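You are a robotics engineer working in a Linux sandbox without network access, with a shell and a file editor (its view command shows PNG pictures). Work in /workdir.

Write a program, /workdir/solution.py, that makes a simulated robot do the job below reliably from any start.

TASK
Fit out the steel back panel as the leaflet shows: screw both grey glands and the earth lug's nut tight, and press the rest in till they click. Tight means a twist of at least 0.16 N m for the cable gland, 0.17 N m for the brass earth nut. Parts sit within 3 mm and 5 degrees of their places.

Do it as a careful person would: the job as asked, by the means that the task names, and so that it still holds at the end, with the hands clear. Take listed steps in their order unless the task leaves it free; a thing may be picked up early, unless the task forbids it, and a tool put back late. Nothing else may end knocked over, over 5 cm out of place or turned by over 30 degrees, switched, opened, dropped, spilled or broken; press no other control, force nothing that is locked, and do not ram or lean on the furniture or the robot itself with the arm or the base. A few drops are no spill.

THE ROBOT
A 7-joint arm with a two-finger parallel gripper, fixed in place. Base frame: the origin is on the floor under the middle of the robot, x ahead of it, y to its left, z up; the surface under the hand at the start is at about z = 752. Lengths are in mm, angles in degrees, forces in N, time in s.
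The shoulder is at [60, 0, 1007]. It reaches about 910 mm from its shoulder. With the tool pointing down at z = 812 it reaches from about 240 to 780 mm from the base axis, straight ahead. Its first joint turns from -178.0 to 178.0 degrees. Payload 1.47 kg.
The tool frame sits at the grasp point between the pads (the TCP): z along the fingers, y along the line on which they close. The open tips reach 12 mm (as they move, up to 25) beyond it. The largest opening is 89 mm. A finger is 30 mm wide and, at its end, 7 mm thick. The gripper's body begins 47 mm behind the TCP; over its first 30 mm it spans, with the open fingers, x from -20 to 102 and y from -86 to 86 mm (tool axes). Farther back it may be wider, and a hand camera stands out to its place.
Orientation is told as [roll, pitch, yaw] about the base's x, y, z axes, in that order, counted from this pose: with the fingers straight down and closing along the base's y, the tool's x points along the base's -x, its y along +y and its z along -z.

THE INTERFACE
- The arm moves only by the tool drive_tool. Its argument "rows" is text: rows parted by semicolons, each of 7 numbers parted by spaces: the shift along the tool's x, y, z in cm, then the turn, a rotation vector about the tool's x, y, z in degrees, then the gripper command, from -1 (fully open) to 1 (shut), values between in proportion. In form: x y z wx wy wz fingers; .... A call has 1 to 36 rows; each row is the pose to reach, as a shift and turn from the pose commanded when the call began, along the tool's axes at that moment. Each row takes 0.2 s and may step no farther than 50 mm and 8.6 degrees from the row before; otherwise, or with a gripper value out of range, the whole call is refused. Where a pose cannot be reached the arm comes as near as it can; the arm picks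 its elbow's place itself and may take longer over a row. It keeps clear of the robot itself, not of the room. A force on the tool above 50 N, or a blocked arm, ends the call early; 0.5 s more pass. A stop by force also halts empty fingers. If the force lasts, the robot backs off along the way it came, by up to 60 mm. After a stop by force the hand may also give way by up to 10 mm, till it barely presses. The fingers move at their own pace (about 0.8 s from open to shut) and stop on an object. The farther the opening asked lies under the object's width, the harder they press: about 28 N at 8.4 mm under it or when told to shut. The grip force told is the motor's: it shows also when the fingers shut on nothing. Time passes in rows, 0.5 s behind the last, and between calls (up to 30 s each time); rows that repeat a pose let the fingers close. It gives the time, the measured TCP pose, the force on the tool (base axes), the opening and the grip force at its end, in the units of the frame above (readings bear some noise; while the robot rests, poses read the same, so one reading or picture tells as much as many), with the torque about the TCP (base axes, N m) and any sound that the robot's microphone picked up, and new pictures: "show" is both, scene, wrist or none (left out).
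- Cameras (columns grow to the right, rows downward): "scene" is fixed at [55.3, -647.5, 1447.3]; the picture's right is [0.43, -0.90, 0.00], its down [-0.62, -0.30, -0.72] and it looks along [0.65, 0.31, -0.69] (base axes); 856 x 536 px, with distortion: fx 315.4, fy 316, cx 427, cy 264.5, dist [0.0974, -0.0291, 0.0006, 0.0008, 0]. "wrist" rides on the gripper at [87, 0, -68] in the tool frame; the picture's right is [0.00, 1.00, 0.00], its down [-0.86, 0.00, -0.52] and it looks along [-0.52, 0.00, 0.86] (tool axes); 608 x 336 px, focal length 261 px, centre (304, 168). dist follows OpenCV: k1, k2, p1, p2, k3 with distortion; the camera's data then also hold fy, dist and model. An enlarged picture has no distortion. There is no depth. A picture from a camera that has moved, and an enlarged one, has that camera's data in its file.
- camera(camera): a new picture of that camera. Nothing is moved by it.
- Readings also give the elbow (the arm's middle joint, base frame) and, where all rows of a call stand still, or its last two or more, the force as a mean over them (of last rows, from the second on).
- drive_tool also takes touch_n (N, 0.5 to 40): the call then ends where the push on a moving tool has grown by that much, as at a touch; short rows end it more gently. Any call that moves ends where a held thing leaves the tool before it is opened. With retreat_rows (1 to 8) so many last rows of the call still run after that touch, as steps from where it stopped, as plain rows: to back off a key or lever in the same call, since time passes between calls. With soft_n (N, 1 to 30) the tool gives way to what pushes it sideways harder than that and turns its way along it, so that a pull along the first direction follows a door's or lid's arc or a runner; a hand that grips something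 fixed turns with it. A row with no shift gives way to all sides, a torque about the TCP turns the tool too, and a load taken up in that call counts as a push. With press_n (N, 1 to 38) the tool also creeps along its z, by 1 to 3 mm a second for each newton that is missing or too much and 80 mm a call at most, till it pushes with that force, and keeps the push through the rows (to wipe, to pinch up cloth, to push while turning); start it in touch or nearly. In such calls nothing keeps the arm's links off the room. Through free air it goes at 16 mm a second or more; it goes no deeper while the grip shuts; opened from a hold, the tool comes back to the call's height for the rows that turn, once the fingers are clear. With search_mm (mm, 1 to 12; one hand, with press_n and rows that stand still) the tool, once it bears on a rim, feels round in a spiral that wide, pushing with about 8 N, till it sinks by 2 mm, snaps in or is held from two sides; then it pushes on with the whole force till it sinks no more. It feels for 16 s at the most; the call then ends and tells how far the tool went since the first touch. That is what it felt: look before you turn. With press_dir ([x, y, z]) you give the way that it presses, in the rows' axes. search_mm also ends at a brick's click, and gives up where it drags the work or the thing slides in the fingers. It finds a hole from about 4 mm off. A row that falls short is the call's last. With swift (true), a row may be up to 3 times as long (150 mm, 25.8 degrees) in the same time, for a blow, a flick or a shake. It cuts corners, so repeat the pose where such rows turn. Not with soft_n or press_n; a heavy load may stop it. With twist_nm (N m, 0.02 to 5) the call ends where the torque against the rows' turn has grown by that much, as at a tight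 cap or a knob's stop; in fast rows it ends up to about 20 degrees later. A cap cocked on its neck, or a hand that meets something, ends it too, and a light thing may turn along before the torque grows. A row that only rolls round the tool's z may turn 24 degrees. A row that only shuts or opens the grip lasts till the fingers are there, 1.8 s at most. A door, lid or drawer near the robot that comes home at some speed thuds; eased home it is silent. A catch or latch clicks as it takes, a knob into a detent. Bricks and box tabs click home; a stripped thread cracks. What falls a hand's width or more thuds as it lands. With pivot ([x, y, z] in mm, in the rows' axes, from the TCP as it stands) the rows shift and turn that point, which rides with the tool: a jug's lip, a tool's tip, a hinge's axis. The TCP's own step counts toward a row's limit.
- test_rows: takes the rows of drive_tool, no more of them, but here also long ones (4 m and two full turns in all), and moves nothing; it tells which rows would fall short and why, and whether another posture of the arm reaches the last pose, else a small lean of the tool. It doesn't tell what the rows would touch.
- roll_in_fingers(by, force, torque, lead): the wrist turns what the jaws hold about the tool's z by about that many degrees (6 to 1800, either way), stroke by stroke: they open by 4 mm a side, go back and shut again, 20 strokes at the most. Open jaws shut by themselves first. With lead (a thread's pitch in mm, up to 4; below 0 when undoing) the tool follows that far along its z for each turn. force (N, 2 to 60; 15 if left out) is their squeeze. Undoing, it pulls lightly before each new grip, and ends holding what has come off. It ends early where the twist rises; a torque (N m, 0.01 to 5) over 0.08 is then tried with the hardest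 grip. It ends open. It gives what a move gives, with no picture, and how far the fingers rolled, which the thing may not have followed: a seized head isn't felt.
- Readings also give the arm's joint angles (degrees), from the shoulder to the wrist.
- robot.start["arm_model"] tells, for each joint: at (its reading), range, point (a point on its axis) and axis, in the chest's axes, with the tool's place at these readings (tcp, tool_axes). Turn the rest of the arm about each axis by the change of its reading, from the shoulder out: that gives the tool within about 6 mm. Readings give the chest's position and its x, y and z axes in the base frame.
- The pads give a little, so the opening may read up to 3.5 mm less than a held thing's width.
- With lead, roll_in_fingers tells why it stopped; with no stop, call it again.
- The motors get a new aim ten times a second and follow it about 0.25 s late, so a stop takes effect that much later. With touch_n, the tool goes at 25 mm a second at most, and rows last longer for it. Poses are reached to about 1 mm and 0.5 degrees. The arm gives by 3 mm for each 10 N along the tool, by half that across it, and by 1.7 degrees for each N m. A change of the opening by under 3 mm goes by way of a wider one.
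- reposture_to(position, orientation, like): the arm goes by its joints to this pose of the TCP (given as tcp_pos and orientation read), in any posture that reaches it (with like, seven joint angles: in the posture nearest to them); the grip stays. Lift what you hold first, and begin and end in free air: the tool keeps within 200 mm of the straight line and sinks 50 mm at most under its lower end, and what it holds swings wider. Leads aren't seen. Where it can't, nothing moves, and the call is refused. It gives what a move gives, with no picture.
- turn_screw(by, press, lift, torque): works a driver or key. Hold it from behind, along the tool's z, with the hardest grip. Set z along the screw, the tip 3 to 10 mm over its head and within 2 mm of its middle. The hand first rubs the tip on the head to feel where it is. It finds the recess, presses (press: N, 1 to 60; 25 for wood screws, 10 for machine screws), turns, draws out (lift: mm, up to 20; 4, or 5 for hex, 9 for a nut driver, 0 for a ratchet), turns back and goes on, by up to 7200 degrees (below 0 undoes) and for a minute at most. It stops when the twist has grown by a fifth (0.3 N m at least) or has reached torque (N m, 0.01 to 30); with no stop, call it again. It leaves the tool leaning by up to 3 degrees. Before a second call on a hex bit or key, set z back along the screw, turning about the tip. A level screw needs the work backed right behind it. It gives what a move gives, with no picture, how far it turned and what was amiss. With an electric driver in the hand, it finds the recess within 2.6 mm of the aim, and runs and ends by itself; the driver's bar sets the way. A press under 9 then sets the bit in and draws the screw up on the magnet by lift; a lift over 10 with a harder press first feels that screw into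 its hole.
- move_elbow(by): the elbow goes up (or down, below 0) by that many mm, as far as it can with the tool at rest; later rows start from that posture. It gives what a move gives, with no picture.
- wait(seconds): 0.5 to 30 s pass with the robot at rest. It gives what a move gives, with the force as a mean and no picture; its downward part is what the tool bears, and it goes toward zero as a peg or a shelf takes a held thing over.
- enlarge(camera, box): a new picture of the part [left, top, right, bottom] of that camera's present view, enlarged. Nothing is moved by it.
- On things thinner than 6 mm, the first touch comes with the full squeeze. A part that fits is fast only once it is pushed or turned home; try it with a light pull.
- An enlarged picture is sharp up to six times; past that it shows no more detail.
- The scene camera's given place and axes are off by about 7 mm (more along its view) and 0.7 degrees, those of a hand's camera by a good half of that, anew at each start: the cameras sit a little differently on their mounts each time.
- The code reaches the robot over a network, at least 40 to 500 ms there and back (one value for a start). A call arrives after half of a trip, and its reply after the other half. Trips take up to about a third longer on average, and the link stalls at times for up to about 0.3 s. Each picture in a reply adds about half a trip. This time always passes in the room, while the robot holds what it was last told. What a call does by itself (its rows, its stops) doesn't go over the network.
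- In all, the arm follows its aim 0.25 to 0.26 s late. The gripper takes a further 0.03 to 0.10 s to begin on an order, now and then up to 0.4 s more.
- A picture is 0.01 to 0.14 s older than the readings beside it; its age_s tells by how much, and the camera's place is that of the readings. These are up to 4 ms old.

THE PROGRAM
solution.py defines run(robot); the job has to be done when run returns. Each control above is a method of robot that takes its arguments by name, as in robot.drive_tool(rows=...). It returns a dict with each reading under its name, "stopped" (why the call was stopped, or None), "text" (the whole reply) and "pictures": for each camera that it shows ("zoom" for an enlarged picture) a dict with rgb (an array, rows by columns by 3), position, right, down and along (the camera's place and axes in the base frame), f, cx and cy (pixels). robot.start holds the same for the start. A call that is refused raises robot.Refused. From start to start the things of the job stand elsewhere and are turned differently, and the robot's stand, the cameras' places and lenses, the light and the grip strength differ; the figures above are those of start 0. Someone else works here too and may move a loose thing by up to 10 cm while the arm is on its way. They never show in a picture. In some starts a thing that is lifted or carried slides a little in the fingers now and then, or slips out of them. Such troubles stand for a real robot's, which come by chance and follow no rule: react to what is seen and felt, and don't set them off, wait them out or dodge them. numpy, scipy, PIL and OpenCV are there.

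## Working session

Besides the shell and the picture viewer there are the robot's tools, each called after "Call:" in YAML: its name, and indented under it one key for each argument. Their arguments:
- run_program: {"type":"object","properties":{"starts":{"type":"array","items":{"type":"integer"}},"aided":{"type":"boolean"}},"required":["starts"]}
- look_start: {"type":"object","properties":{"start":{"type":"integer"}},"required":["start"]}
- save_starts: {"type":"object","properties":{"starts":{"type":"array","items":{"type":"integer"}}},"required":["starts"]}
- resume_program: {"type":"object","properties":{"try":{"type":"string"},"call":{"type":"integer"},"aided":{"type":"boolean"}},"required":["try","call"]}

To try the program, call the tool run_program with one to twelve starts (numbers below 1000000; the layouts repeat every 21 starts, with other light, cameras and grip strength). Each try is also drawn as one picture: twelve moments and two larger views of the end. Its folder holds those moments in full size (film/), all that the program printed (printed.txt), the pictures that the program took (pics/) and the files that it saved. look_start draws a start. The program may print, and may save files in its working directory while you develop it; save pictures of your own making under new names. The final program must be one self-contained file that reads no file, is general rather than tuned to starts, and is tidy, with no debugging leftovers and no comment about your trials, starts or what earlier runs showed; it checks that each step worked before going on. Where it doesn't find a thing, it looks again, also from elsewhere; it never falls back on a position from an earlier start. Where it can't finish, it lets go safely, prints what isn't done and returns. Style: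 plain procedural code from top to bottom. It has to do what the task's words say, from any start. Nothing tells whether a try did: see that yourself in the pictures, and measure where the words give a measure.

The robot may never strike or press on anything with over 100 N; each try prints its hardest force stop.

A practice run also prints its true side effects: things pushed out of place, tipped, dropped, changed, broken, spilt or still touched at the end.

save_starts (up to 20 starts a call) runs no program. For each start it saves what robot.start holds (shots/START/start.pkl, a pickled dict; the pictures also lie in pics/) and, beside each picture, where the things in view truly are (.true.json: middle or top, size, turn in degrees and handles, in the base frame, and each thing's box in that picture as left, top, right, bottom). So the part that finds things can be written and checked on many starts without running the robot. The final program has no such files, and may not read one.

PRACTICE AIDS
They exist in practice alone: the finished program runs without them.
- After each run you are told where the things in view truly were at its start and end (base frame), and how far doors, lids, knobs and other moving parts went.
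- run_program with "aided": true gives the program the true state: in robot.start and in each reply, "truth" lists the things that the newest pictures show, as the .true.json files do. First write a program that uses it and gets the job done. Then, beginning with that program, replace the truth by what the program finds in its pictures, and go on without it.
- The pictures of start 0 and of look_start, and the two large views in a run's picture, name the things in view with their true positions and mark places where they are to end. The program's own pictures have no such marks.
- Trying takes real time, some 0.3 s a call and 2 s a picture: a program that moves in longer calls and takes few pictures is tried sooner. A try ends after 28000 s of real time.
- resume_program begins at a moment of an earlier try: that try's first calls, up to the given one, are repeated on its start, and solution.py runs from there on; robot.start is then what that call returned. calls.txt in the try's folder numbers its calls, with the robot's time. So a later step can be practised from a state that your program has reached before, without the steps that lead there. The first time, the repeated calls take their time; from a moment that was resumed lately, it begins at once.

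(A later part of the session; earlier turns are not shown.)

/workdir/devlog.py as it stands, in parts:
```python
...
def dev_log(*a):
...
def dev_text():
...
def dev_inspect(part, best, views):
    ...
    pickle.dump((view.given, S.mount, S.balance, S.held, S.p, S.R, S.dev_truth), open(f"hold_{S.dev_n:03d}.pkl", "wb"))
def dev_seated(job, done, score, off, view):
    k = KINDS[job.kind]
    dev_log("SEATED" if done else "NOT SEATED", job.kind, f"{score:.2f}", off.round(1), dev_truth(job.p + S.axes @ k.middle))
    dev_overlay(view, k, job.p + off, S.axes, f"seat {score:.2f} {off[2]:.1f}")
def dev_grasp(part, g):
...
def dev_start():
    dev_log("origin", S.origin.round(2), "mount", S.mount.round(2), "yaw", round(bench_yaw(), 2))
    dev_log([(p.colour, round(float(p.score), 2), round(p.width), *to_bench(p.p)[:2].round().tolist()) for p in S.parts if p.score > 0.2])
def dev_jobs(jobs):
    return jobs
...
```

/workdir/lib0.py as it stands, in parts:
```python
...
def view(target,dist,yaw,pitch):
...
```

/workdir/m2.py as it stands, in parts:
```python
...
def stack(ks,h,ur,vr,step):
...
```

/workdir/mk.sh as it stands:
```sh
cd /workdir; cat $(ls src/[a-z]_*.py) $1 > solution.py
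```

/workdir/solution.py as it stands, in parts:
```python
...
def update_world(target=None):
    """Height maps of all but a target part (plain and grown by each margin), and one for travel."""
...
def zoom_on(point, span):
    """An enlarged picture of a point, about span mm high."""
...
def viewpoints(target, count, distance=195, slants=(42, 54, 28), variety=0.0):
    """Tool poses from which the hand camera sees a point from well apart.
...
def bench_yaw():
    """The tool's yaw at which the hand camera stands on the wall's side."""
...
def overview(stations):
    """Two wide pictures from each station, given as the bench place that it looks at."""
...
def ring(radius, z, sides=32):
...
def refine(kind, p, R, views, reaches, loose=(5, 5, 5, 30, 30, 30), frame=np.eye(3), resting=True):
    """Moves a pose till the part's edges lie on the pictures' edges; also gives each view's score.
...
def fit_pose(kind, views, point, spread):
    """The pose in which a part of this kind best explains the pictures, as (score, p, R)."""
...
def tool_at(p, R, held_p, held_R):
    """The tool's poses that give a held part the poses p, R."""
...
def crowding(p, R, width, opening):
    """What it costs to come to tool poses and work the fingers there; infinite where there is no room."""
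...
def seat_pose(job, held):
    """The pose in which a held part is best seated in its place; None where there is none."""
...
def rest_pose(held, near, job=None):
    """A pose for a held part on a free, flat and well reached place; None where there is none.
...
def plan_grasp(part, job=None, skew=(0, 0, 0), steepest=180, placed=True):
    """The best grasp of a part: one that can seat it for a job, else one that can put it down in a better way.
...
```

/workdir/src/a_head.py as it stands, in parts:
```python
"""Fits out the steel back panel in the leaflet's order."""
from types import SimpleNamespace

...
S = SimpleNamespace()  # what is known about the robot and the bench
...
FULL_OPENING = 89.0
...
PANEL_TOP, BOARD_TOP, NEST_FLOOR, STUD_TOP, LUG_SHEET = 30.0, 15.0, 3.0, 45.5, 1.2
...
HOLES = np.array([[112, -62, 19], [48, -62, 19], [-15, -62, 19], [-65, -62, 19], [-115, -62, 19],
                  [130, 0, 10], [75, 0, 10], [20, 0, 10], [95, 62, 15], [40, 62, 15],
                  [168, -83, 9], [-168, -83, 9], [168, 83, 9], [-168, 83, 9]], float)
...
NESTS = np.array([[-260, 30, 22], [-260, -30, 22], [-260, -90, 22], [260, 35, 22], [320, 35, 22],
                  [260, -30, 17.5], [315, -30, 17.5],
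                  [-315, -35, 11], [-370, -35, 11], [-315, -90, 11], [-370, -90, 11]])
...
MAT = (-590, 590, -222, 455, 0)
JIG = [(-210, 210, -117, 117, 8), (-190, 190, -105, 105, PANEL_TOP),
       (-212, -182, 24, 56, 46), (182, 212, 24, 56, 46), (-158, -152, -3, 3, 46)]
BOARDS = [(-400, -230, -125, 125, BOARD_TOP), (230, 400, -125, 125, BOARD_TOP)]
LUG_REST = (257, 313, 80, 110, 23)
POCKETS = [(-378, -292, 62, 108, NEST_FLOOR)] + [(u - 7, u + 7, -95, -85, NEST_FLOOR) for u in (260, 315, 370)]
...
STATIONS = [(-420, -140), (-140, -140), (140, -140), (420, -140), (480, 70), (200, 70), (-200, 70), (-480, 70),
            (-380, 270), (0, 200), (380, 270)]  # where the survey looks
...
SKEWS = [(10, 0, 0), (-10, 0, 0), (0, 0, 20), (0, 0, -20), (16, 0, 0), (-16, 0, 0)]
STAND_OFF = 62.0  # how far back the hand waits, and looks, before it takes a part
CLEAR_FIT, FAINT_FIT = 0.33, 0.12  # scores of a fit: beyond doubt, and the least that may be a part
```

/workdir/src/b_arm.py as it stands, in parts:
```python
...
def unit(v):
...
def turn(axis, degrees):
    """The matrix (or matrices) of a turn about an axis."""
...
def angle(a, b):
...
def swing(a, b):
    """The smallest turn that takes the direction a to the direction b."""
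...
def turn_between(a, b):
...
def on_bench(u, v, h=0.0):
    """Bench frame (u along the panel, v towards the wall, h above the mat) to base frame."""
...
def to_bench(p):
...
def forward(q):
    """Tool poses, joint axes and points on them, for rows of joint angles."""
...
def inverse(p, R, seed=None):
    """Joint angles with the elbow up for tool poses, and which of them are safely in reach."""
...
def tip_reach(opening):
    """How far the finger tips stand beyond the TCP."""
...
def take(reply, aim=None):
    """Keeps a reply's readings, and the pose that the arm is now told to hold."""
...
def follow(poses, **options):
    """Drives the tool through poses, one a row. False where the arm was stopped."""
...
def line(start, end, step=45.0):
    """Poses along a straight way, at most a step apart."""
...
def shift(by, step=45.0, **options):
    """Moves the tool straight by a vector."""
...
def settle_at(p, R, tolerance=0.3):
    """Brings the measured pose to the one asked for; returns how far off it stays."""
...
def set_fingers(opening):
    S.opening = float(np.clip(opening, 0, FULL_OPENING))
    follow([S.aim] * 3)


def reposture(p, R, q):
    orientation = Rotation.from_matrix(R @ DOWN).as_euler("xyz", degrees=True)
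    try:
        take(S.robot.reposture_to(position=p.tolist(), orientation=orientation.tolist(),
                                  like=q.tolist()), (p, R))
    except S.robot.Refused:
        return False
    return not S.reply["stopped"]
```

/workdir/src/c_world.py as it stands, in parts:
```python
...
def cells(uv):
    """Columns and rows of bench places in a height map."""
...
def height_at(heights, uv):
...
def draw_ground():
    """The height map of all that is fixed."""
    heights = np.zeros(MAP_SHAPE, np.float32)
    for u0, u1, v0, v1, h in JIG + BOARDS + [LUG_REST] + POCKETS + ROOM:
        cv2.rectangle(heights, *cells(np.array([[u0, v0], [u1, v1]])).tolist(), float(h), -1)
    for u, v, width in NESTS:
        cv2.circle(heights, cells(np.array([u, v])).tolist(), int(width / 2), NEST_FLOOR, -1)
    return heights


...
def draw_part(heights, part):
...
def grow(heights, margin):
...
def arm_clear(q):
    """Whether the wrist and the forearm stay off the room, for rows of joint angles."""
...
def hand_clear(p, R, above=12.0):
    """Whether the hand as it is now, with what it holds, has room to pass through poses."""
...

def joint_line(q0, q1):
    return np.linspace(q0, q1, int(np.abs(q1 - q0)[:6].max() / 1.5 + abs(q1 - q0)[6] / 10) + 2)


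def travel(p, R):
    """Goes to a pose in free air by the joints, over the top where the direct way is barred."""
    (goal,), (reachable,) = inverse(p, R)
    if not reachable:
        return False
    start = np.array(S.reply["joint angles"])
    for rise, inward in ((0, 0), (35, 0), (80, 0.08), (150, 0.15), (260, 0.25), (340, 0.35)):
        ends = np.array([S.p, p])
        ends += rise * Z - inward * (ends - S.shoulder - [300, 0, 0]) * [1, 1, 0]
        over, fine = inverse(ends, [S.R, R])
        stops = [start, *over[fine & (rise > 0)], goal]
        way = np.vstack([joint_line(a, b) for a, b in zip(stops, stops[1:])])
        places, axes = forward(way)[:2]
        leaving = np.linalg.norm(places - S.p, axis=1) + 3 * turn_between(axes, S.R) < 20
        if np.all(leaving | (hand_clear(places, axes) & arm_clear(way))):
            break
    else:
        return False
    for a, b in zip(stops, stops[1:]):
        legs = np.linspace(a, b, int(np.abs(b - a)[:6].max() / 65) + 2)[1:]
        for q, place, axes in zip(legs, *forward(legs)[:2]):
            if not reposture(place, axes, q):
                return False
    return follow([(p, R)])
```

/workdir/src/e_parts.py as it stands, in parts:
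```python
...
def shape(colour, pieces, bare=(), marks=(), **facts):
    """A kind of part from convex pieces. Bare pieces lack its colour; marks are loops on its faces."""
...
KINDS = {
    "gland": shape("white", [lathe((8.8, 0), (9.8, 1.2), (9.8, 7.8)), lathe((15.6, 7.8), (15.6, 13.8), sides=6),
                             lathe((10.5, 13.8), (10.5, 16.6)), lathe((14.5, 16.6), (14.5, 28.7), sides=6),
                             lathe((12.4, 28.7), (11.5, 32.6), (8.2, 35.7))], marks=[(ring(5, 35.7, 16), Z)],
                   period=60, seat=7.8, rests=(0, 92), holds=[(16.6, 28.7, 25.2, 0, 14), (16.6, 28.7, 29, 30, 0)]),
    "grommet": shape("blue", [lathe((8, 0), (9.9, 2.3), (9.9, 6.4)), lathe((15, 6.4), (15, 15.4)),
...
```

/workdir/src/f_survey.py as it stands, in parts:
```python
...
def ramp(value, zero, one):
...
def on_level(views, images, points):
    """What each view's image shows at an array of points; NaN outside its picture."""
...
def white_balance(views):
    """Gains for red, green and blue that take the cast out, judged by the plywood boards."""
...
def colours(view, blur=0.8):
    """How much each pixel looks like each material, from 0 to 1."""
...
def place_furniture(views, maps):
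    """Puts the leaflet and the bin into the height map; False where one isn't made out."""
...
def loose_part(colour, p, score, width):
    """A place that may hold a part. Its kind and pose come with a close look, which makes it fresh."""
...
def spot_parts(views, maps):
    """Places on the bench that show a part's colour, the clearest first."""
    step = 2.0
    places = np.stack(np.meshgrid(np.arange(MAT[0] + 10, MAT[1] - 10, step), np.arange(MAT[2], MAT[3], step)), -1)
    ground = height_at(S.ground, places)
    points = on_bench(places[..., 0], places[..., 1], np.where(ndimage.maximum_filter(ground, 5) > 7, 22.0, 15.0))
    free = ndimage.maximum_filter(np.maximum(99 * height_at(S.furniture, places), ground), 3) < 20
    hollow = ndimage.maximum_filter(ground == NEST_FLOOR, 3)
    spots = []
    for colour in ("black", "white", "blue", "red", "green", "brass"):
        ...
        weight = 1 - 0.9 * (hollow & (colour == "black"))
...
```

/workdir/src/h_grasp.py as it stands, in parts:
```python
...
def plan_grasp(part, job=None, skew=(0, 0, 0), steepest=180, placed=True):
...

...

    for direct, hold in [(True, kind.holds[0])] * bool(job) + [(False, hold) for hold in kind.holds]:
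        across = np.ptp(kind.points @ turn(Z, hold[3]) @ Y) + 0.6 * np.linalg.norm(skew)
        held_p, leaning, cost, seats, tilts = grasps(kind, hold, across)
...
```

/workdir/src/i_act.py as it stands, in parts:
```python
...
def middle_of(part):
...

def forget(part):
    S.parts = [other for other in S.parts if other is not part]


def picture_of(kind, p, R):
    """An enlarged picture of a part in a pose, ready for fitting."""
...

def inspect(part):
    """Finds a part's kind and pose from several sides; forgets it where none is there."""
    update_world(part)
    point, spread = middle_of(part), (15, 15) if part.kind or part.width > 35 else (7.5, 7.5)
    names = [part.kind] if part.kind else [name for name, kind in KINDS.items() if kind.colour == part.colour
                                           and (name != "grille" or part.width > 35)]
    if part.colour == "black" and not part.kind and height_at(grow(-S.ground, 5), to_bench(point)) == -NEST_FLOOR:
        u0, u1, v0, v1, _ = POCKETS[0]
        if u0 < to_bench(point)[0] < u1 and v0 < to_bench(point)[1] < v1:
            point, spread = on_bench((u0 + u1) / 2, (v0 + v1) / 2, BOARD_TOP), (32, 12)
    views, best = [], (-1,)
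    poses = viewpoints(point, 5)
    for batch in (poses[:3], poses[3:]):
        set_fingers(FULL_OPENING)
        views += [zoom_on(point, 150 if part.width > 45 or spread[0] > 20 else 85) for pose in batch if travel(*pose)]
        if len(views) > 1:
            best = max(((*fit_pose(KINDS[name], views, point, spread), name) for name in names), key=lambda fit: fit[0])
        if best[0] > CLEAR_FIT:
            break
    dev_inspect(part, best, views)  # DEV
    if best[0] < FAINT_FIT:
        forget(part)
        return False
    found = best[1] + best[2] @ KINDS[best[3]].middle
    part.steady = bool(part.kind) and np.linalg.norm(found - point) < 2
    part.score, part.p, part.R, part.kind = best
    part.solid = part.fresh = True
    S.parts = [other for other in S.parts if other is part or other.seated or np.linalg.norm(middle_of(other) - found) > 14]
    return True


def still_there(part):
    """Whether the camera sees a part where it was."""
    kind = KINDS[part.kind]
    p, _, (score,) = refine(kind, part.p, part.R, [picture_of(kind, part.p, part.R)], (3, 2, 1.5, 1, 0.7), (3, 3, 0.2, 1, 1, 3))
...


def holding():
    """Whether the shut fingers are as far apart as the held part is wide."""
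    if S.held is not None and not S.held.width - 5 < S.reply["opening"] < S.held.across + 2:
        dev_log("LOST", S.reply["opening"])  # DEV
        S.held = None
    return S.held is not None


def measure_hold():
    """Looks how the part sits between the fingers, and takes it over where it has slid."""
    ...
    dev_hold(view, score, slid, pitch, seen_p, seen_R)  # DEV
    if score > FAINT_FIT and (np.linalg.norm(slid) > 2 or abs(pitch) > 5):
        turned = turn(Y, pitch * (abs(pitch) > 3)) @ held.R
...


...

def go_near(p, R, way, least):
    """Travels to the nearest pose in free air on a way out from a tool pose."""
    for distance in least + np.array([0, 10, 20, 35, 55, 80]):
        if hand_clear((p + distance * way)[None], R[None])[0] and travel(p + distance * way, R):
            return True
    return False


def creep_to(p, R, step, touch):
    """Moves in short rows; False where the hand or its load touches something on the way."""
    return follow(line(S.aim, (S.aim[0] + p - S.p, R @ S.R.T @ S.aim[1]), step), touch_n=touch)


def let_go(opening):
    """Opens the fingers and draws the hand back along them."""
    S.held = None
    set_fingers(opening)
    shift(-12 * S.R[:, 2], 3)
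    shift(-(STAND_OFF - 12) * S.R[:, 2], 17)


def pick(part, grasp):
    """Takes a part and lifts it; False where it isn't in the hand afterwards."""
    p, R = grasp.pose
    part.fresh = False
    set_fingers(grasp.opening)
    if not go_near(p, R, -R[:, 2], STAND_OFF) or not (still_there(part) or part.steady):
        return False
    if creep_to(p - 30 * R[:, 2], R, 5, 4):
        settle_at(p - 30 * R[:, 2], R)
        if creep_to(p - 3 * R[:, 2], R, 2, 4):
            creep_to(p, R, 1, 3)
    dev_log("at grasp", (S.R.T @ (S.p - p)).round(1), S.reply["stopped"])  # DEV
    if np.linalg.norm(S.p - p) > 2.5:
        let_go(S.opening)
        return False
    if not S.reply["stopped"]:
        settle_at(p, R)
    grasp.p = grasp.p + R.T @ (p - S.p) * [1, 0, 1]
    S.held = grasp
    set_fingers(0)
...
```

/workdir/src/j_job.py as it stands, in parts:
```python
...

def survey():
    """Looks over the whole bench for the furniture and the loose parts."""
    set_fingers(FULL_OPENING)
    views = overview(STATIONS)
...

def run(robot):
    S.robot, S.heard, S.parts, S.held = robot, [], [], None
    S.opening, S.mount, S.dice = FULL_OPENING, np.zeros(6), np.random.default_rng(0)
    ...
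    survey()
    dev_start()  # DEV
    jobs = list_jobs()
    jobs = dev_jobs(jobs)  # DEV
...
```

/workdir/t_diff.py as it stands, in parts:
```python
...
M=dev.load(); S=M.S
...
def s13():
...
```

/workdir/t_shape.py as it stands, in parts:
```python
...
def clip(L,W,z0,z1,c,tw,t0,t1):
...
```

View /workdir/viz/m.png

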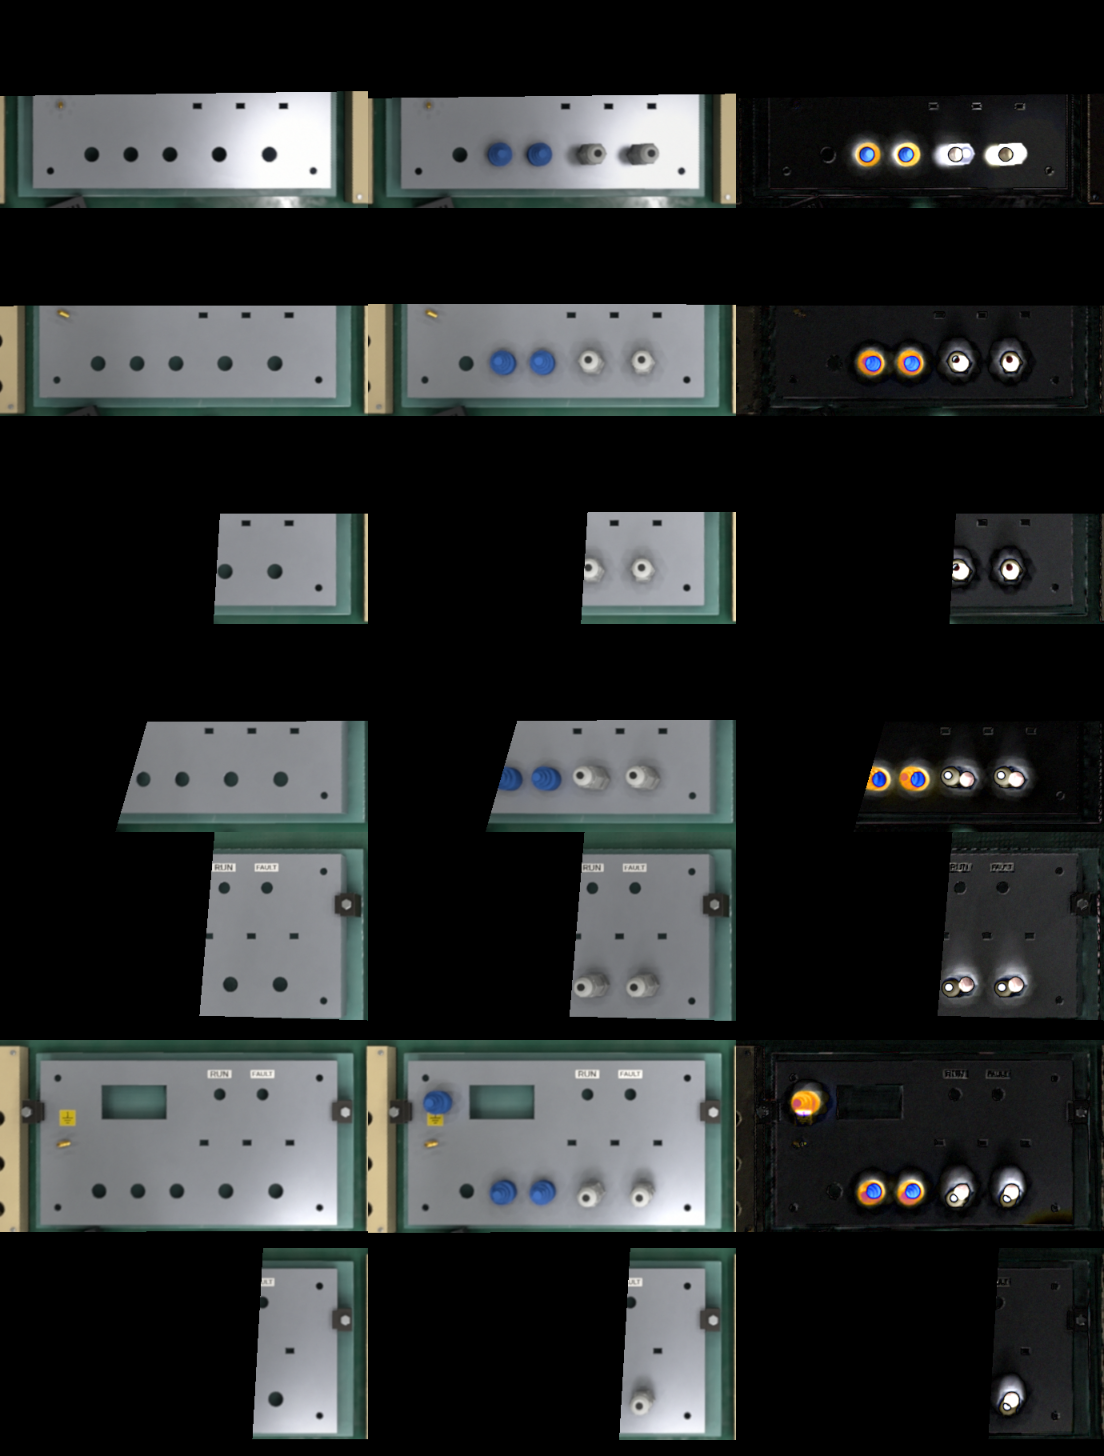

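```bash
cd /workdir && python3 - <<'E'
def sub(f,a,b):
    s=open(f).read(); assert a in s,(f,a); open(f,'w').write(s.replace(a,b))
# ground: window and holes
sub('src/a_head.py','''(182, 212, 24, 56, 46), (-158, -152, -3, 3, 46)]''','''(182, 212, 24, 56, 46), (-158, -152, -3, 3, 46),
       (-112, -28, 30, 74, 8)]''')
sub('src/c_world.py','''    for u, v, width in NESTS:
        cv2.circle(heights, cells(np.array([u, v])).tolist(), int(width / 2), NEST_FLOOR, -1)
''','''    for holes, floor in ((NESTS, NEST_FLOOR), (HOLES, JIG[0][4])):
        for u, v, width in holes:
            cv2.circle(heights, cells(np.array([u, v])).tolist(), int(width / 2), floor, -1)
''')
sub('src/f_survey.py','''    free = ndimage.maximum_filter(np.maximum(99 * height_at(S.furniture, places), ground), 3) < 20
''','''    free = ndimage.maximum_filter(np.maximum(99 * height_at(S.furniture, places), ground), 3) < 20
    free &= np.any(np.abs(places) > [JIG[1][1], JIG[1][3]], -1)
''')
open('src/f_survey.py','a').write('''

def spot_changes(before, views, known, colour):
    """Places away from the known ones where something has come to lie, taken for parts of a colour."""
    step = 2.0
    places = np.stack(np.meshgrid(np.arange(MAT[0] + 10, MAT[1] - 10, step), np.arange(MAT[2], MAT[3], step)), -1)
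    points = on_bench(places[..., 0], places[..., 1], ndimage.grey_closing(height_at(S.ground, places), 12) + 10)
    total, count = np.zeros((2, *places.shape[:2]))
    for old in before:
        new = min(views, key=lambda view: np.linalg.norm(view.at - old.at) + np.linalg.norm(view.centre - old.centre))
        a, b = on_level([old, new], [old.rgb, new.rgb], points) + 20
        seen = np.isfinite(a + b).all(2) & (np.linalg.norm(new.at - old.at) < 8)
        if seen.any():
            b *= np.median(a[seen] / b[seen], 0)
            total[seen] += ramp(np.abs(a - b)[seen].max(1) / (a + b)[seen].max(1), 0.025, 0.11)
            count += seen
    taken = S.furniture.copy()
    for part in known:
        draw_part(taken, part)
    change = total / np.maximum(count, 1) * (height_at(grow(taken, 4), places) == 0)
    score = ndimage.gaussian_filter(change, 6 / step)
    peaks = np.argwhere((score == ndimage.maximum_filter(score, 21)) & (score > 0.22))
    width = 54 if colour == "black" else 36
    return [loose_part(colour, points[peak], 1 + score[peak], width) for peak in map(tuple, peaks)]
''')
s=open('src/c_world.py').read()
i=s.index('def travel(')
s=s[:i]+'''def passable(q0, q1, here=None):
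    """Whether the way between two postures is clear; the hand may leave a cramped pose here."""
    way = np.linspace(q0, q1, int(np.abs(q1 - q0)[:6].max() / 1.5 + abs(q1 - q0)[6] / 10) + 2)
    p, R = forward(way)[:2]
    clear = hand_clear(p, R) & arm_clear(way)
    if here:
        clear |= (np.linalg.norm(p - here[0], axis=1) + 3 * turn_between(R, here[1]) < 25) & (p[:, 2] > p[0, 2] - 1)
    return clear.all()


def ways_out(p, R, q, here=None):
    """Postures above and beside a pose that are reached from it in the clear, each with its cost."""
    inward = unit((S.shoulder - p) * [1, 1, 0])
    sides = [0 * Z, 50 * inward, -60 * inward, -70 * S.axes[:, 1], 140 * inward]
    offsets = np.array([rise * Z + side for rise in (25, 60, 120, 200, 300) for side in sides])
    over, fine = inverse(p + offsets, np.tile(R, (len(offsets), 1, 1)))
    costs = np.linalg.norm(offsets * [0.6, 0.6, 1], axis=1)
    return [(0, q)] + [(cost, stop) for cost, stop in zip(costs[fine], over[fine]) if passable(q, stop, here)]


def travel(p, R):
    """Goes to a pose in free air by the joints, by the lowest clear way."""
    (goal,), (reachable,) = inverse(p, R)
    start, here = np.array(S.reply["joint angles"]), (S.p, S.R)
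    if not reachable:
        return False
    stops = [start, goal]
    if not passable(start, goal, here):
        pairs = sorted(product(ways_out(*here, start, here), ways_out(p, R, goal)), key=lambda ends: ends[0][0] + ends[1][0])
        stops = next(([start, a, b, goal] for (_, a), (_, b) in pairs if passable(a, b, here)), None)
    if stops is None:
        dev_log("NO WAY", to_bench(S.p).round(), to_bench(p).round())  # DEV
        return False
    for a, b in zip(stops, stops[1:]):
        legs = np.linspace(a, b, int(np.ceil(np.abs(b - a)[:6].max() / 65)) + 1)[1:]
        for q, place, axes in zip(legs, *forward(legs)[:2]) if len(legs) else ():
            if not reposture(place, axes, q):
                dev_log("TRAVEL STOP", to_bench(S.p).round(), S.reply["stopped"])  # DEV
                return False
    return follow([(p, R)])
'''
s=s.replace('''def joint_line(q0, q1):
    return np.linspace(q0, q1, int(np.abs(q1 - q0)[:6].max() / 1.5 + abs(q1 - q0)[6] / 10) + 2)


''','')
s=s.replace("int(np.ceil(np.abs(b - a)[:6].max() / 65)) + 1)[1:]\n        for q, place, axes in zip(legs, *forward(legs)[:2]) if len(legs) else ():","int(np.abs(b - a)[:6].max() / 65) + 2)[1:]\n        for q, place, axes in zip(legs, *forward(legs)[:2]):")
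s=s.replace("    for a, b in zip(stops, stops[1:]):\n        legs","    for a, b in zip(stops, stops[1:]):\n        if a is b:\n            continue\n        legs")
open('src/c_world.py','w').write(s)
sub('src/a_head.py','from types import','from itertools import product\nfrom types import')
sub('src/e_parts.py','[(16.6, 28.7, 25.2, 0, 14), (16.6, 28.7, 29, 30, 0)]','[(16.6, 28.7, 25.2, 30, 14), (16.6, 28.7, 29, 0, 0)]')
sub('src/h_grasp.py','across = np.ptp(kind.points @ turn(Z, hold[3]) @ Y) + 0.6','across = max(np.ptp(kind.points @ turn(Z, hold[3]) @ Y), hold[2]) + 0.6')
sub('src/b_arm.py','''    except S.robot.Refused:
        return False''','''    except S.robot.Refused as why:
        dev_log("REFUSED", str(why)[:200], q.round())  # DEV
        return False''')
E
cat > t_diff2.py <<'E'
from t_diff import *
from types import SimpleNamespace as N
V=s13(); S.ground=M.draw_ground(); S.balance=M.white_balance(V[0]); maps=[M.colours(v) for v in V[0]]; M.place_furniture(V[0],maps)
first=[p for p in M.spot_parts(V[0],maps) if p.solid]
seated=[N(kind=k,p=M.on_bench(u,v,30-M.KINDS[k].seat),R=S.axes) for k,u,v in M.PLACES]
for i,n in ((1,3),(2,4),(3,4)):
    now=[p for p in M.spot_parts(V[i],[M.colours(v) for v in V[i]]) if p.solid]
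    for known in (first+now+seated[:n],first+seated[2:n]):
        print(i,[(*M.to_bench(p.p).round().tolist(),round(p.score-1,2)) for p in M.spot_changes(V[0],V[i],known,'blue')])
E
python3 t_diff2.py
```

```text
1 [(-350.0, -222.0, 10.0, np.float64(0.25)), (106.0, -222.0, 10.0, np.float64(0.3)), (150.0, -222.0, 10.0, np.float64(0.22)), (194.0, -222.0, 10.0, np.float64(0.26)), (354.0, -222.0, 10.0, np.float64(0.3)), (12.0, -124.0, 10.0, np.float64(0.24)), (22.0, -62.0, 40.0, np.float64(0.4)), (-436.0, -58.0, 10.0, np.float64(0.32)), (112.0, -38.0, 40.0, np.float64(0.38)), (-144.0, 52.0, 40.0, np.float64(0.99)), (-452.0, 134.0, 10.0, np.float64(0.25)), (348.0, 168.0, 10.0, np.float64(0.51)), (198.0, 198.0, 10.0, np.float64(0.46))]
1 [(-350.0, -222.0, 10.0, np.float64(0.25)), (106.0, -222.0, 10.0, np.float64(0.3)), (150.0, -222.0, 10.0, np.float64(0.22)), (194.0, -222.0, 10.0, np.float64(0.26)), (354.0, -222.0, 10.0, np.float64(0.3)), (-62.0, -156.0, 10.0, np.float64(0.96)), (12.0, -124.0, 10.0, np.float64(0.24)), (50.0, -60.0, 40.0, np.float64(0.92)), (114.0, -60.0, 40.0, np.float64(0.89)), (-436.0, -58.0, 10.0, np.float64(0.32)), (-144.0, 52.0, 40.0, np.float64(0.99)), (-452.0, 134.0, 10.0, np.float64(0.25)), (348.0, 168.0, 10.0, np.float64(0.51)), (198.0, 198.0, 10.0, np.float64(0.46))]
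2 [(114.0, -222.0, 10.0, np.float64(0.31)), (194.0, -222.0, 10.0, np.float64(0.25)), (364.0, -222.0, 10.0, np.float64(0.24)), (12.0, -124.0, 10.0, np.float64(0.24)), (22.0, -62.0, 40.0, np.float64(0.42)), (-40.0, -60.0, 40.0, np.float64(0.41)), (-436.0, -58.0, 10.0, np.float64(0.33)), (112.0, -38.0, 40.0, np.float64(0.36)), (-144.0, 52.0, 40.0, np.float64(0.99)), (-452.0, 134.0, 10.0, np.float64(0.25)), (348.0, 168.0, 10.0, np.float64(0.51)), (198.0, 198.0, 10.0, np.float64(0.46))]
2 [(-108.0, -222.0, 10.0, np.float64(0.32)), (114.0, -222.0, 10.0, np.float64(0.31)), (194.0, -222.0, 10.0, np.float64(0.25)), (364.0, -222.0, 10.0, np.float64(0.24)), (12.0, -124.0, 10.0, np.float64(0.24)), (50.0, -62.0, 40.0, np.float64(0.91)), (-40.0, -60.0, 40.0, np.float64(0.41)), (114.0, -60.0, 40.0, np.float64(0.89)), (-436.0, -58.0, 10.0, np.float64(0.33)), (-144.0, 52.0, 40.0, np.float64(0.99)), (-452.0, 134.0, 10.0, np.float64(0.25)), (348.0, 168.0, 10.0, np.float64(0.51)), (198.0, 198.0, 10.0, np.float64(0.46))]
3 [(150.0, -222.0, 10.0, np.float64(0.28)), (190.0, -222.0, 10.0, np.float64(0.28)), (244.0, -222.0, 10.0, np.float64(0.27)), (332.0, -222.0, 10.0, np.float64(0.25)), (374.0, -222.0, 10.0, np.float64(0.26)), (440.0, -222.0, 10.0, np.float64(0.29)), (12.0, -124.0, 10.0, np.float64(0.25)), (22.0, -62.0, 40.0, np.float64(0.41)), (-40.0, -60.0, 40.0, np.float64(0.4)), (-436.0, -58.0, 10.0, np.float64(0.33)), (112.0, -38.0, 40.0, np.float64(0.38)), (-144.0, 52.0, 40.0, np.float64(0.99)), (-452.0, 134.0, 10.0, np.float64(0.25)), (348.0, 168.0, 10.0, np.float64(0.51)), (198.0, 198.0, 10.0, np.float64(0.47))]
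3 [(-106.0, -222.0, 10.0, np.float64(0.34)), (150.0, -222.0, 10.0, np.float64(0.28)), (190.0, -222.0, 10.0, np.float64(0.28)), (244.0, -222.0, 10.0, np.float64(0.27)), (332.0, -222.0, 10.0, np.float64(0.25)), (374.0, -222.0, 10.0, np.float64(0.26)), (440.0, -222.0, 10.0, np.float64(0.29)), (12.0, -124.0, 10.0, np.float64(0.25)), (50.0, -62.0, 40.0, np.float64(0.92)), (-40.0, -60.0, 40.0, np.float64(0.4)), (114.0, -60.0, 40.0, np.float64(0.89)), (-436.0, -58.0, 10.0, np.float64(0.33)), (-144.0, 52.0, 40.0, np.float64(0.99)), (-452.0, 134.0, 10.0, np.float64(0.25)), (348.0, 168.0, 10.0, np.float64(0.51)), (198.0, 198.0, 10.0, np.float64(0.47))]
```

```bash
cd /workdir && python3 - <<'E'
def sub(f,a,b):
    s=open(f).read(); assert a in s,(f,a); open(f,'w').write(s.replace(a,b))
sub('src/f_survey.py','''(score > 0.22))
    width = 54 if colour == "black" else 36
    return [loose_part(colour, points[peak], 1 + score[peak], width) for peak in map(tuple, peaks)]
''','''(score > 0.35))
    score = np.where(score > 0.6, 1 + score, 0.6 * score)  # faint changes are mostly shadows
    return [loose_part(colour, points[peak], score[peak], 40) for peak in map(tuple, peaks)]
''')
sub('src/b_arm.py','''    S.opening = float(np.clip(opening, 0, FULL_OPENING))
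    follow([S.aim] * 3)
''','''    if opening != S.opening:
        S.opening = min(opening, FULL_OPENING)
        follow([S.aim] * 3)
''')
f='src/i_act.py'
s=open(f).read()
a=s.index('def inspect(part)'); b=s.index('def still_there')
s=s[:a]+'''def inspect(part):
    """Finds a part's kind and pose from several sides; forgets it where none is there."""
    update_world(part)
    point, spread = middle_of(part), (15, 15) if part.kind or part.width > 35 else (7.5, 7.5)
    names = [part.kind] if part.kind else [name for name in KINDS if may_be(part, name)]
    (u, v, _), (u0, u1, v0, v1, _) = to_bench(point), POCKETS[0]
    pocket = part.colour == "black" and not part.kind and u0 < u < u1 and v0 < v < v1  # dark even when empty
    if pocket:
        point, spread = on_bench((u0 + u1) / 2, (v0 + v1) / 2, BOARD_TOP), (32, 12)
    span = 150 if pocket or "grille" in names else 85
    views, best = [], (-1,)
    set_fingers(FULL_OPENING if span > 100 else max(S.opening, 30))
    poses = viewpoints(point, 5)
    for batch in (poses[:3], poses[3:]):
        views += [zoom_on(point, span) for pose in batch if travel(*pose)]
        if len(views) > 1:
            best = max(((*fit_pose(KINDS[name], views, point, spread), name) for name in names), key=lambda fit: fit[0])
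        if best[0] > CLEAR_FIT:
            break
    dev_inspect(part, best, views)  # DEV
    if best[0] < FAINT_FIT:
        S.stale |= part.solid and not pocket
        S.blanks.append(part)
        forget(part)
        return False
    found = best[1] + best[2] @ KINDS[best[3]].middle
    part.steady = bool(part.kind) and np.linalg.norm(found - point) < 2
    part.score, part.p, part.R, part.kind = best
    part.solid = part.fresh = True
    S.parts = [other for other in S.parts if other is part or other.seated or np.linalg.norm(middle_of(other) - found) > 14]
    return True


'''+s[b:]
s=s.replace('''def forget(part):''','''def may_be(part, name):
    if part.kind:
        return part.kind == name
    return part.colour == KINDS[name].colour and (name != "grille" or part.width > 35)


def forget(part):''')
s=s.replace('''        dev_log("LOST", S.reply["opening"])  # DEV
        S.held = None
''','''        dev_log("LOST", S.reply["opening"], to_bench(S.p).round(), S.reply["stopped"])  # DEV
        S.held, S.stale = None, True
''')
s=s.replace('''not S.held.width - 5 < S.reply["opening"] < S.held.across + 2''','''not S.held.width - 6 < S.reply["opening"] < S.held.across + 2''')
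s=s.replace("(np.linalg.norm(slid) > 2 or abs(pitch) > 5)","(np.linalg.norm(slid) > 1.3 or abs(pitch) > 5)")
a=s.index('def go_near')
s=s[:a]+'''def go_near(p, R, way, least):
    """Travels to the nearest pose in free air on a way out from a tool pose, with its load if it has one."""
    loaded = holding()
    for distance in least + np.array([0, 10, 20, 35, 55, 80]):
        arrived = hand_clear((p + distance * way)[None], R[None])[0] and travel(p + distance * way, R)
        if arrived or loaded != holding():
            return arrived and loaded == holding()
    return False


def creep_to(p, R, step, touch):
    """Moves in short rows; False where the hand or its load touches something on the way."""
    return follow(line(S.aim, (S.aim[0] + p - S.p, R @ S.R.T @ S.aim[1]), step), touch_n=touch)


def let_go(opening):
    """Opens the fingers and draws the hand back along them."""
    S.held = None
    set_fingers(opening)
    p, R = S.aim
    near = (p - 12 * R[:, 2], R)
    follow(line(S.aim, near, 4) + line(near, (p - STAND_OFF * R[:, 2], R), 17) + [(p - STAND_OFF * R[:, 2], R)])


def pick(part, grasp):
    """Takes a part and lifts it; False where it isn't in the hand afterwards."""
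    p, R = grasp.pose
    part.fresh = False
    set_fingers(grasp.opening)
    if not go_near(p, R, -R[:, 2], STAND_OFF) or not (still_there(part) or part.steady):
        return False
    if creep_to(p - 28 * R[:, 2], R, 5, 4) and creep_to(p - 4 * R[:, 2], R, 2, 4) and creep_to(p, R, 1, 3):
        settle_at(p, R)
    dev_log("at grasp", (S.R.T @ (S.p - p)).round(1), S.reply["stopped"])  # DEV
    if np.linalg.norm(S.p - p) < 2.5:
        grasp.p = grasp.p + R.T @ (p - S.p) * [1, 0, 1]
        set_fingers(0)
        dev_log("gripped", S.reply["opening"], S.reply["grip_force"], S.reply["ft_force"])  # DEV
        if grasp.width - 5 < S.reply["opening"] < grasp.across + 2:
            S.held = grasp
            forget(part)
            update_world()
            near = (S.aim[0] + 9 * Z, S.aim[1])
            follow(line(S.aim, near, 3) + line(near, (near[0] + 27 * Z, near[1]), 9))
            return holding()
    let_go(grasp.opening)
    return False


def put_down(part, job):
    """Puts the held part on a free place, as upright as the grasp allows, or else where the hand is."""
    pose = rest_pose(S.held, S.p, job)
    if pose and go_near(*tool_at(*pose, S.held.p, S.held.R), Z, 20):
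        measure_hold()
        p, R = tool_at(*pose, S.held.p, S.held.R)
        if creep_to(p + 6 * Z, R, 3, 4):
            creep_to(p - 1.5 * Z, R, 0.5, 2.5)
        dev_log("put", to_bench(pose[0]).round(), (S.p - p).round(1), S.reply["ft_force"], S.reply["stopped"] is not None)  # DEV
    elif holding():
        dev_log("PUT HERE", pose is None)  # DEV
        creep_to(S.p - to_bench(S.p)[2] * Z, S.R, 1, 3)
    if holding():
        part.p, part.R = S.p + S.R @ S.held.p, S.R @ S.held.R
        S.parts.append(part)
        let_go(S.held.across + 6)


def press(force, search=0):
    """Presses straight down, feeling round for the hole if asked, and eases off; tells whether a part clicked in."""
    heard = len(S.heard)
    follow([S.aim] * 5, press_n=force, press_dir=(S.R.T @ -Z).tolist(), **({"search_mm": search} if search else {}))
    dev_log("press", force, search, S.reply["ft_force"], dev_text())  # DEV
    S.aim = (S.p, S.R)
    for _ in range(3):
        push = np.array(S.reply["ft_force"])
        if np.linalg.norm(push) > 3:
            follow([(S.aim[0] + push * [0.15, 0.15, 0.3], S.aim[1])] * 2)
    return S.heard[heard:][-1:] == ["snap"]


def click_in(p, rise):
    """Presses the held part into its hole; tells whether it is in, and whether it clicked."""
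    inside = False
    for force, search in ((12, 3), (12, 6), (20, 0), (27, 0)):
        if bool(search) != inside and holding() and S.p[2] > p[2] - 1.5:
            if press(force, search):
                return True, True
            inside = S.p[2] - p[2] < rise - 1.2
            dev_log("depth", (S.p - p).round(1))  # DEV
    return inside, False


def poke(job):
    """Presses a part that stands in its hole home with the shut finger tips; tells whether it clicked."""
    set_fingers(0)
    p = job.p + (KINDS[job.kind].points[:, 2].max() + tip_reach(0)) * Z
    R = swing(S.R[:, 2], -Z) @ S.R
    if creep_to(p + (job.rise + 3) * Z, R, 4, 4):
        creep_to(p, R, 1, 3)
    clicked = S.p[2] - p[2] < job.rise - 1 and (press(25) or press(36))
    let_go(0)
    return clicked


def slip_on(p, R, rise):
    """Lowers the lug's ring over the stud, trying round about where it lands on top."""
    for offset in np.vstack([[0, 0, 0], ring(1.1, 0, 6), ring(2.2, 0, 12)]):
        settle_at(p + offset + (rise + 1.5) * Z, R, 0.2)
        creep_to(p + offset - 1 * Z, R, 0.6, 2)
        dev_log("lug", (offset @ S.axes).round(1), ((S.p - p) @ S.axes).round(1), S.reply["ft_force"])  # DEV
        if not holding():
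            return False
        if S.p[2] - p[2] < rise - 4:
            if S.p[2] - p[2] > 2:
                press(4)
            return True
        shift(2.5 * Z, 1.5)
    return False


def start_thread(p, R, rise):
    """Lowers a gland or the nut till it rests on the first thread; tells whether it is in."""
    creep_to(p, R, 0.5, 2.5)
    dev_log("lowered", (S.p - p).round(1), rise, S.reply["ft_force"])  # DEV
    if S.p[2] - p[2] > rise - 1.5 and holding():
        press(9, 3)
        dev_log("searched", (S.p - p).round(1))  # DEV
    return holding() and S.p[2] - p[2] < rise - 1.5


def roll(job, by, torque):
    """Turns a gland or the nut on; tells whether the torque was reached."""
    take(S.robot.roll_in_fingers(by=by, force=15, lead=job.lead, torque=torque))
    dev_log("roll", to_bench(S.p).round(1), dev_text())  # DEV
    S.held, S.opening = None, S.reply["opening"]
    return "twist" in (S.reply["stopped"] or "")


def tighten(job):
    """Screws a started gland or nut down to its torque, then pulls it up once more."""
    tight = any(roll(job, 1800, job.torque) for _ in range(5))
    roll(job, 80, 1.15 * job.torque)
    return tight


def looks_seated(job, R):
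    """Whether the camera sees a part in a job's place, at its full depth."""
    kind = KINDS[job.kind]
    view = picture_of(kind, job.p, R)
    fits = [refine(kind, job.p + up * Z, R @ turn(Z, spin), [view], (2.5, 2, 1.5, 1, 0.7), (0.5, 0.5, 3, 2, 2, 10))
            for up in (0, 4) for spin in ((0, 20, 40) if job.kind == "gland" else (0,))]
    p, _, (score,) = max(fits, key=lambda fit: fit[2][0])
    dev_seated(job, score, p - job.p, view, _)  # DEV
    return score > FAINT_FIT and abs(p[2] - job.p[2]) < 2.8


def seat(part, job):
    """Carries the held part to its place and fits it. It stays in the hand where it doesn't go in."""
    held = S.held
    pose = seat_pose(job, held)
    if pose is None or not go_near(*tool_at(*pose, held.p, held.R), Z, job.rise + 14):
        return
    measure_hold()
    p, R = tool_at(*pose, held.p, held.R)
    if angle(R[:, 2], -Z) > 15 or np.isinf(crowding(p[None] + Z, R[None], held.width, held.width + 7)[0]):
        return
    inside = home = False
    if creep_to(p + (job.rise + 3) * Z, R, 3, 4):
        settle_at(p + (job.rise + 1.5) * Z, R, 0.25)
        if job.lead:
            inside = start_thread(p, R, job.rise)
            home = inside and tighten(job)
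        elif job.kind == "lug":
            inside = home = slip_on(p, R, job.rise)
        else:
            inside, home = click_in(p, job.rise)
    if not inside:
        shift((job.rise + 14) * Z, 5)
        return
    let_go(max(held.width + 7, S.opening))
    home = home or (not job.lead and poke(job))
    part.p, part.R = pose
    part.seated = looks_seated(job, pose[1]) and home
    dev_log("DONE" if part.seated else "NOT DONE", job.kind)  # DEV
    S.parts.append(part)
'''
open(f,'w').write(s)
f='src/j_job.py'
s=open(f).read()
a=s.index('def survey'); b=s.index('def run(robot)')
s=s[:a]+'''def survey(colour):
    """Looks over the whole bench for loose parts; what is new since the first look may be of the colour given."""
    set_fingers(FULL_OPENING)
    views = overview(STATIONS)
    S.balance = white_balance(views)
    maps = [colours(view) for view in views]
    place_furniture(views, maps)
    u0, u1, v0, v1, h = LUG_REST
    spots = spot_parts(views, maps) + [loose_part("sleeve", on_bench((u0 + u1) / 2, (v0 + v1) / 2, h + 4), 0.5, 40)]
    for spot, blank in product(spots, S.blanks):
        if spot.colour == blank.colour and np.linalg.norm(spot.p - middle_of(blank)) < 12:
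            spot.score, spot.solid = min(spot.score, 0.3), False
    S.parts = [part for part in S.parts if part.seated] + spots
    if S.first is None:
        S.first = (views, [deepcopy(spot) for spot in spots if spot.solid])
    else:
        S.parts += spot_changes(S.first[0], views, S.first[1] + [part for part in S.parts if part.solid], colour)
    S.stale = False
    update_world()
    dev_survey()  # DEV


def find(name):
    """A loose part of a kind whose pose has just been measured; None where the bench needs a new look."""
    while not S.stale:
        likely = [part for part in S.parts if not part.seated and may_be(part, name) and (part.kind or part.score > 0.2)]
        if not likely:
            break
        part = max(likely, key=lambda part: (part.fresh, bool(part.kind), name == "grille" and part.width > 48, part.score))
        if (part.fresh or inspect(part)) and part.kind == name:
            return part
    return None


def neighbours(part):
    """The loose parts that may be in the way of the hand at a part, the nearest first."""
    def room(other):
        return np.linalg.norm(middle_of(other) - middle_of(part)) - (other.width + part.width) / 2

    return sorted((other for other in S.parts if other is not part and other.solid and not other.seated and room(other) < 50), key=room)


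def choose_grasp(part, job):
    """A grasp of a part, if need be after a close look at its neighbours; None where there is none."""
    update_world(part)
    grasp = plan_grasp(part, job)
    unknown = [other for other in neighbours(part) if not other.kind]
    if unknown and grasp is None:
        for other in unknown:
            inspect(other)
        update_world(part)
        grasp = plan_grasp(part, job)
    for skew in SKEWS:
        grasp = grasp or plan_grasp(part, None, skew)
    dev_grasp(part, grasp)  # DEV
    return grasp


def do(job):
    """Finds a part for a job, rights it or clears the way to it where need be, and fits it."""
    for _ in range(16):
        if S.stale:
            survey(KINDS[job.kind].colour)
        part = find(job.kind)
        if part is None:
            S.stale = True
            continue
        grasp, wanted = choose_grasp(part, job), part
        for other in neighbours(wanted):
            if grasp is None and (other.fresh or inspect(other)):
                part, grasp = other, choose_grasp(other, None)
        if grasp is None:
            wanted.kind, wanted.p, wanted.score = None, middle_of(wanted), 0.21
        elif pick(part, grasp):
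            if grasp.direct:
                seat(part, job)
            if part.seated:
                return True
            if holding():
                put_down(part, job if part is wanted else None)
    return False


'''+s[b:]
s=s.replace('''    survey()
    dev_start()  # DEV
''','''    dev_start()  # DEV
''').replace("S.robot, S.heard, S.parts, S.held = robot, [], [], None","S.robot, S.heard, S.parts, S.blanks, S.held, S.first, S.stale = robot, [], [], [], None, None, True")
s=s.replace("wanted.kind, wanted.p, wanted.score = None, middle_of(wanted), 0.21","wanted.p, wanted.kind, wanted.score, wanted.fresh = middle_of(wanted), None, 0.21, False")
open(f,'w').write(s)
sub('src/a_head.py','from itertools','from copy import deepcopy\nfrom itertools')
s=open('devlog.py').read()
s=s.replace('''def dev_seated(job, done, score, off, view):
    k = KINDS[job.kind]
    dev_log("SEATED" if done else "NOT SEATED", job.kind,''','''def dev_seated(job, score, off, view, R):
    k = KINDS[job.kind]
    dev_log("seated?", job.kind,''').replace("job.p + off, S.axes, f\"seat","job.p + off, R, f\"seat")
s=s.replace('''round(bench_yaw(), 2))
''','''round(bench_yaw(), 2))
def dev_survey():
''').replace('''dev_log([(p.colour, round(float(p.score), 2), round(p.width), *to_bench(p.p)[:2].round().tolist()) for p in S.parts if p.score > 0.2])''','''dev_log("SURVEY", " ".join(f"{p.colour}:{p.score:.2f}/{p.width:.0f}@{to_bench(p.p)[0]:.0f},{to_bench(p.p)[1]:.0f}" for p in S.parts if p.score > 0.2 and not p.seated))''')
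open('devlog.py','w').write(s)
E
sh mk.sh devlog.py; cat > lint.py <<'E'
import ast,builtins,sys
t=ast.parse(open('/workdir/solution.py').read())
top=set(dir(builtins))
for n in t.body:
    for m in ([n] if isinstance(n,(ast.FunctionDef,)) else ast.walk(n)):
        if isinstance(m,ast.FunctionDef): top.add(m.name)
        elif isinstance(m,ast.Name) and isinstance(m.ctx,ast.Store): top.add(m.id)
        elif isinstance(m,ast.alias): top.add((m.asname or m.name).split('.')[0])
used=set()
for n in t.body:
    loc={m.id for m in ast.walk(n) if isinstance(m,ast.Name) and isinstance(m.ctx,ast.Store)}|{m.arg for m in ast.walk(n) if isinstance(m,ast.arg)}|{m.name for m in ast.walk(n) if isinstance(m,(ast.FunctionDef,ast.ExceptHandler))}
    for m in ast.walk(n):
        if isinstance(m,ast.Name) and isinstance(m.ctx,ast.Load):
            used.add(m.id)
            if m.id not in loc|top: print('undefined',m.id,m.lineno)
    if isinstance(n,ast.FunctionDef):
        sh=(loc-{n.name})&(top-set(dir(builtins)))-{'_'}
        if sh: print('shadow',n.name,sh)
print('unused',top-set(dir(builtins))-used-{'run'})
E
python3 lint.py; python3 -c "import solution"; rm -f log.txt
```

```text
shadow on_bench {'u'}
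shadow take {'line'}
shadow draw_ground {'u'}
shadow map_places {'u'}
shadow viewpoints {'roll'}
shadow hole_pixels {'u'}
shadow locate_panel {'u'}
shadow overview {'u'}
shadow white_balance {'u'}
shadow find_front_edge {'u'}
shadow inspect {'u'}
shadow list_jobs {'u'}
unused {'_zoom', 'os'}
```

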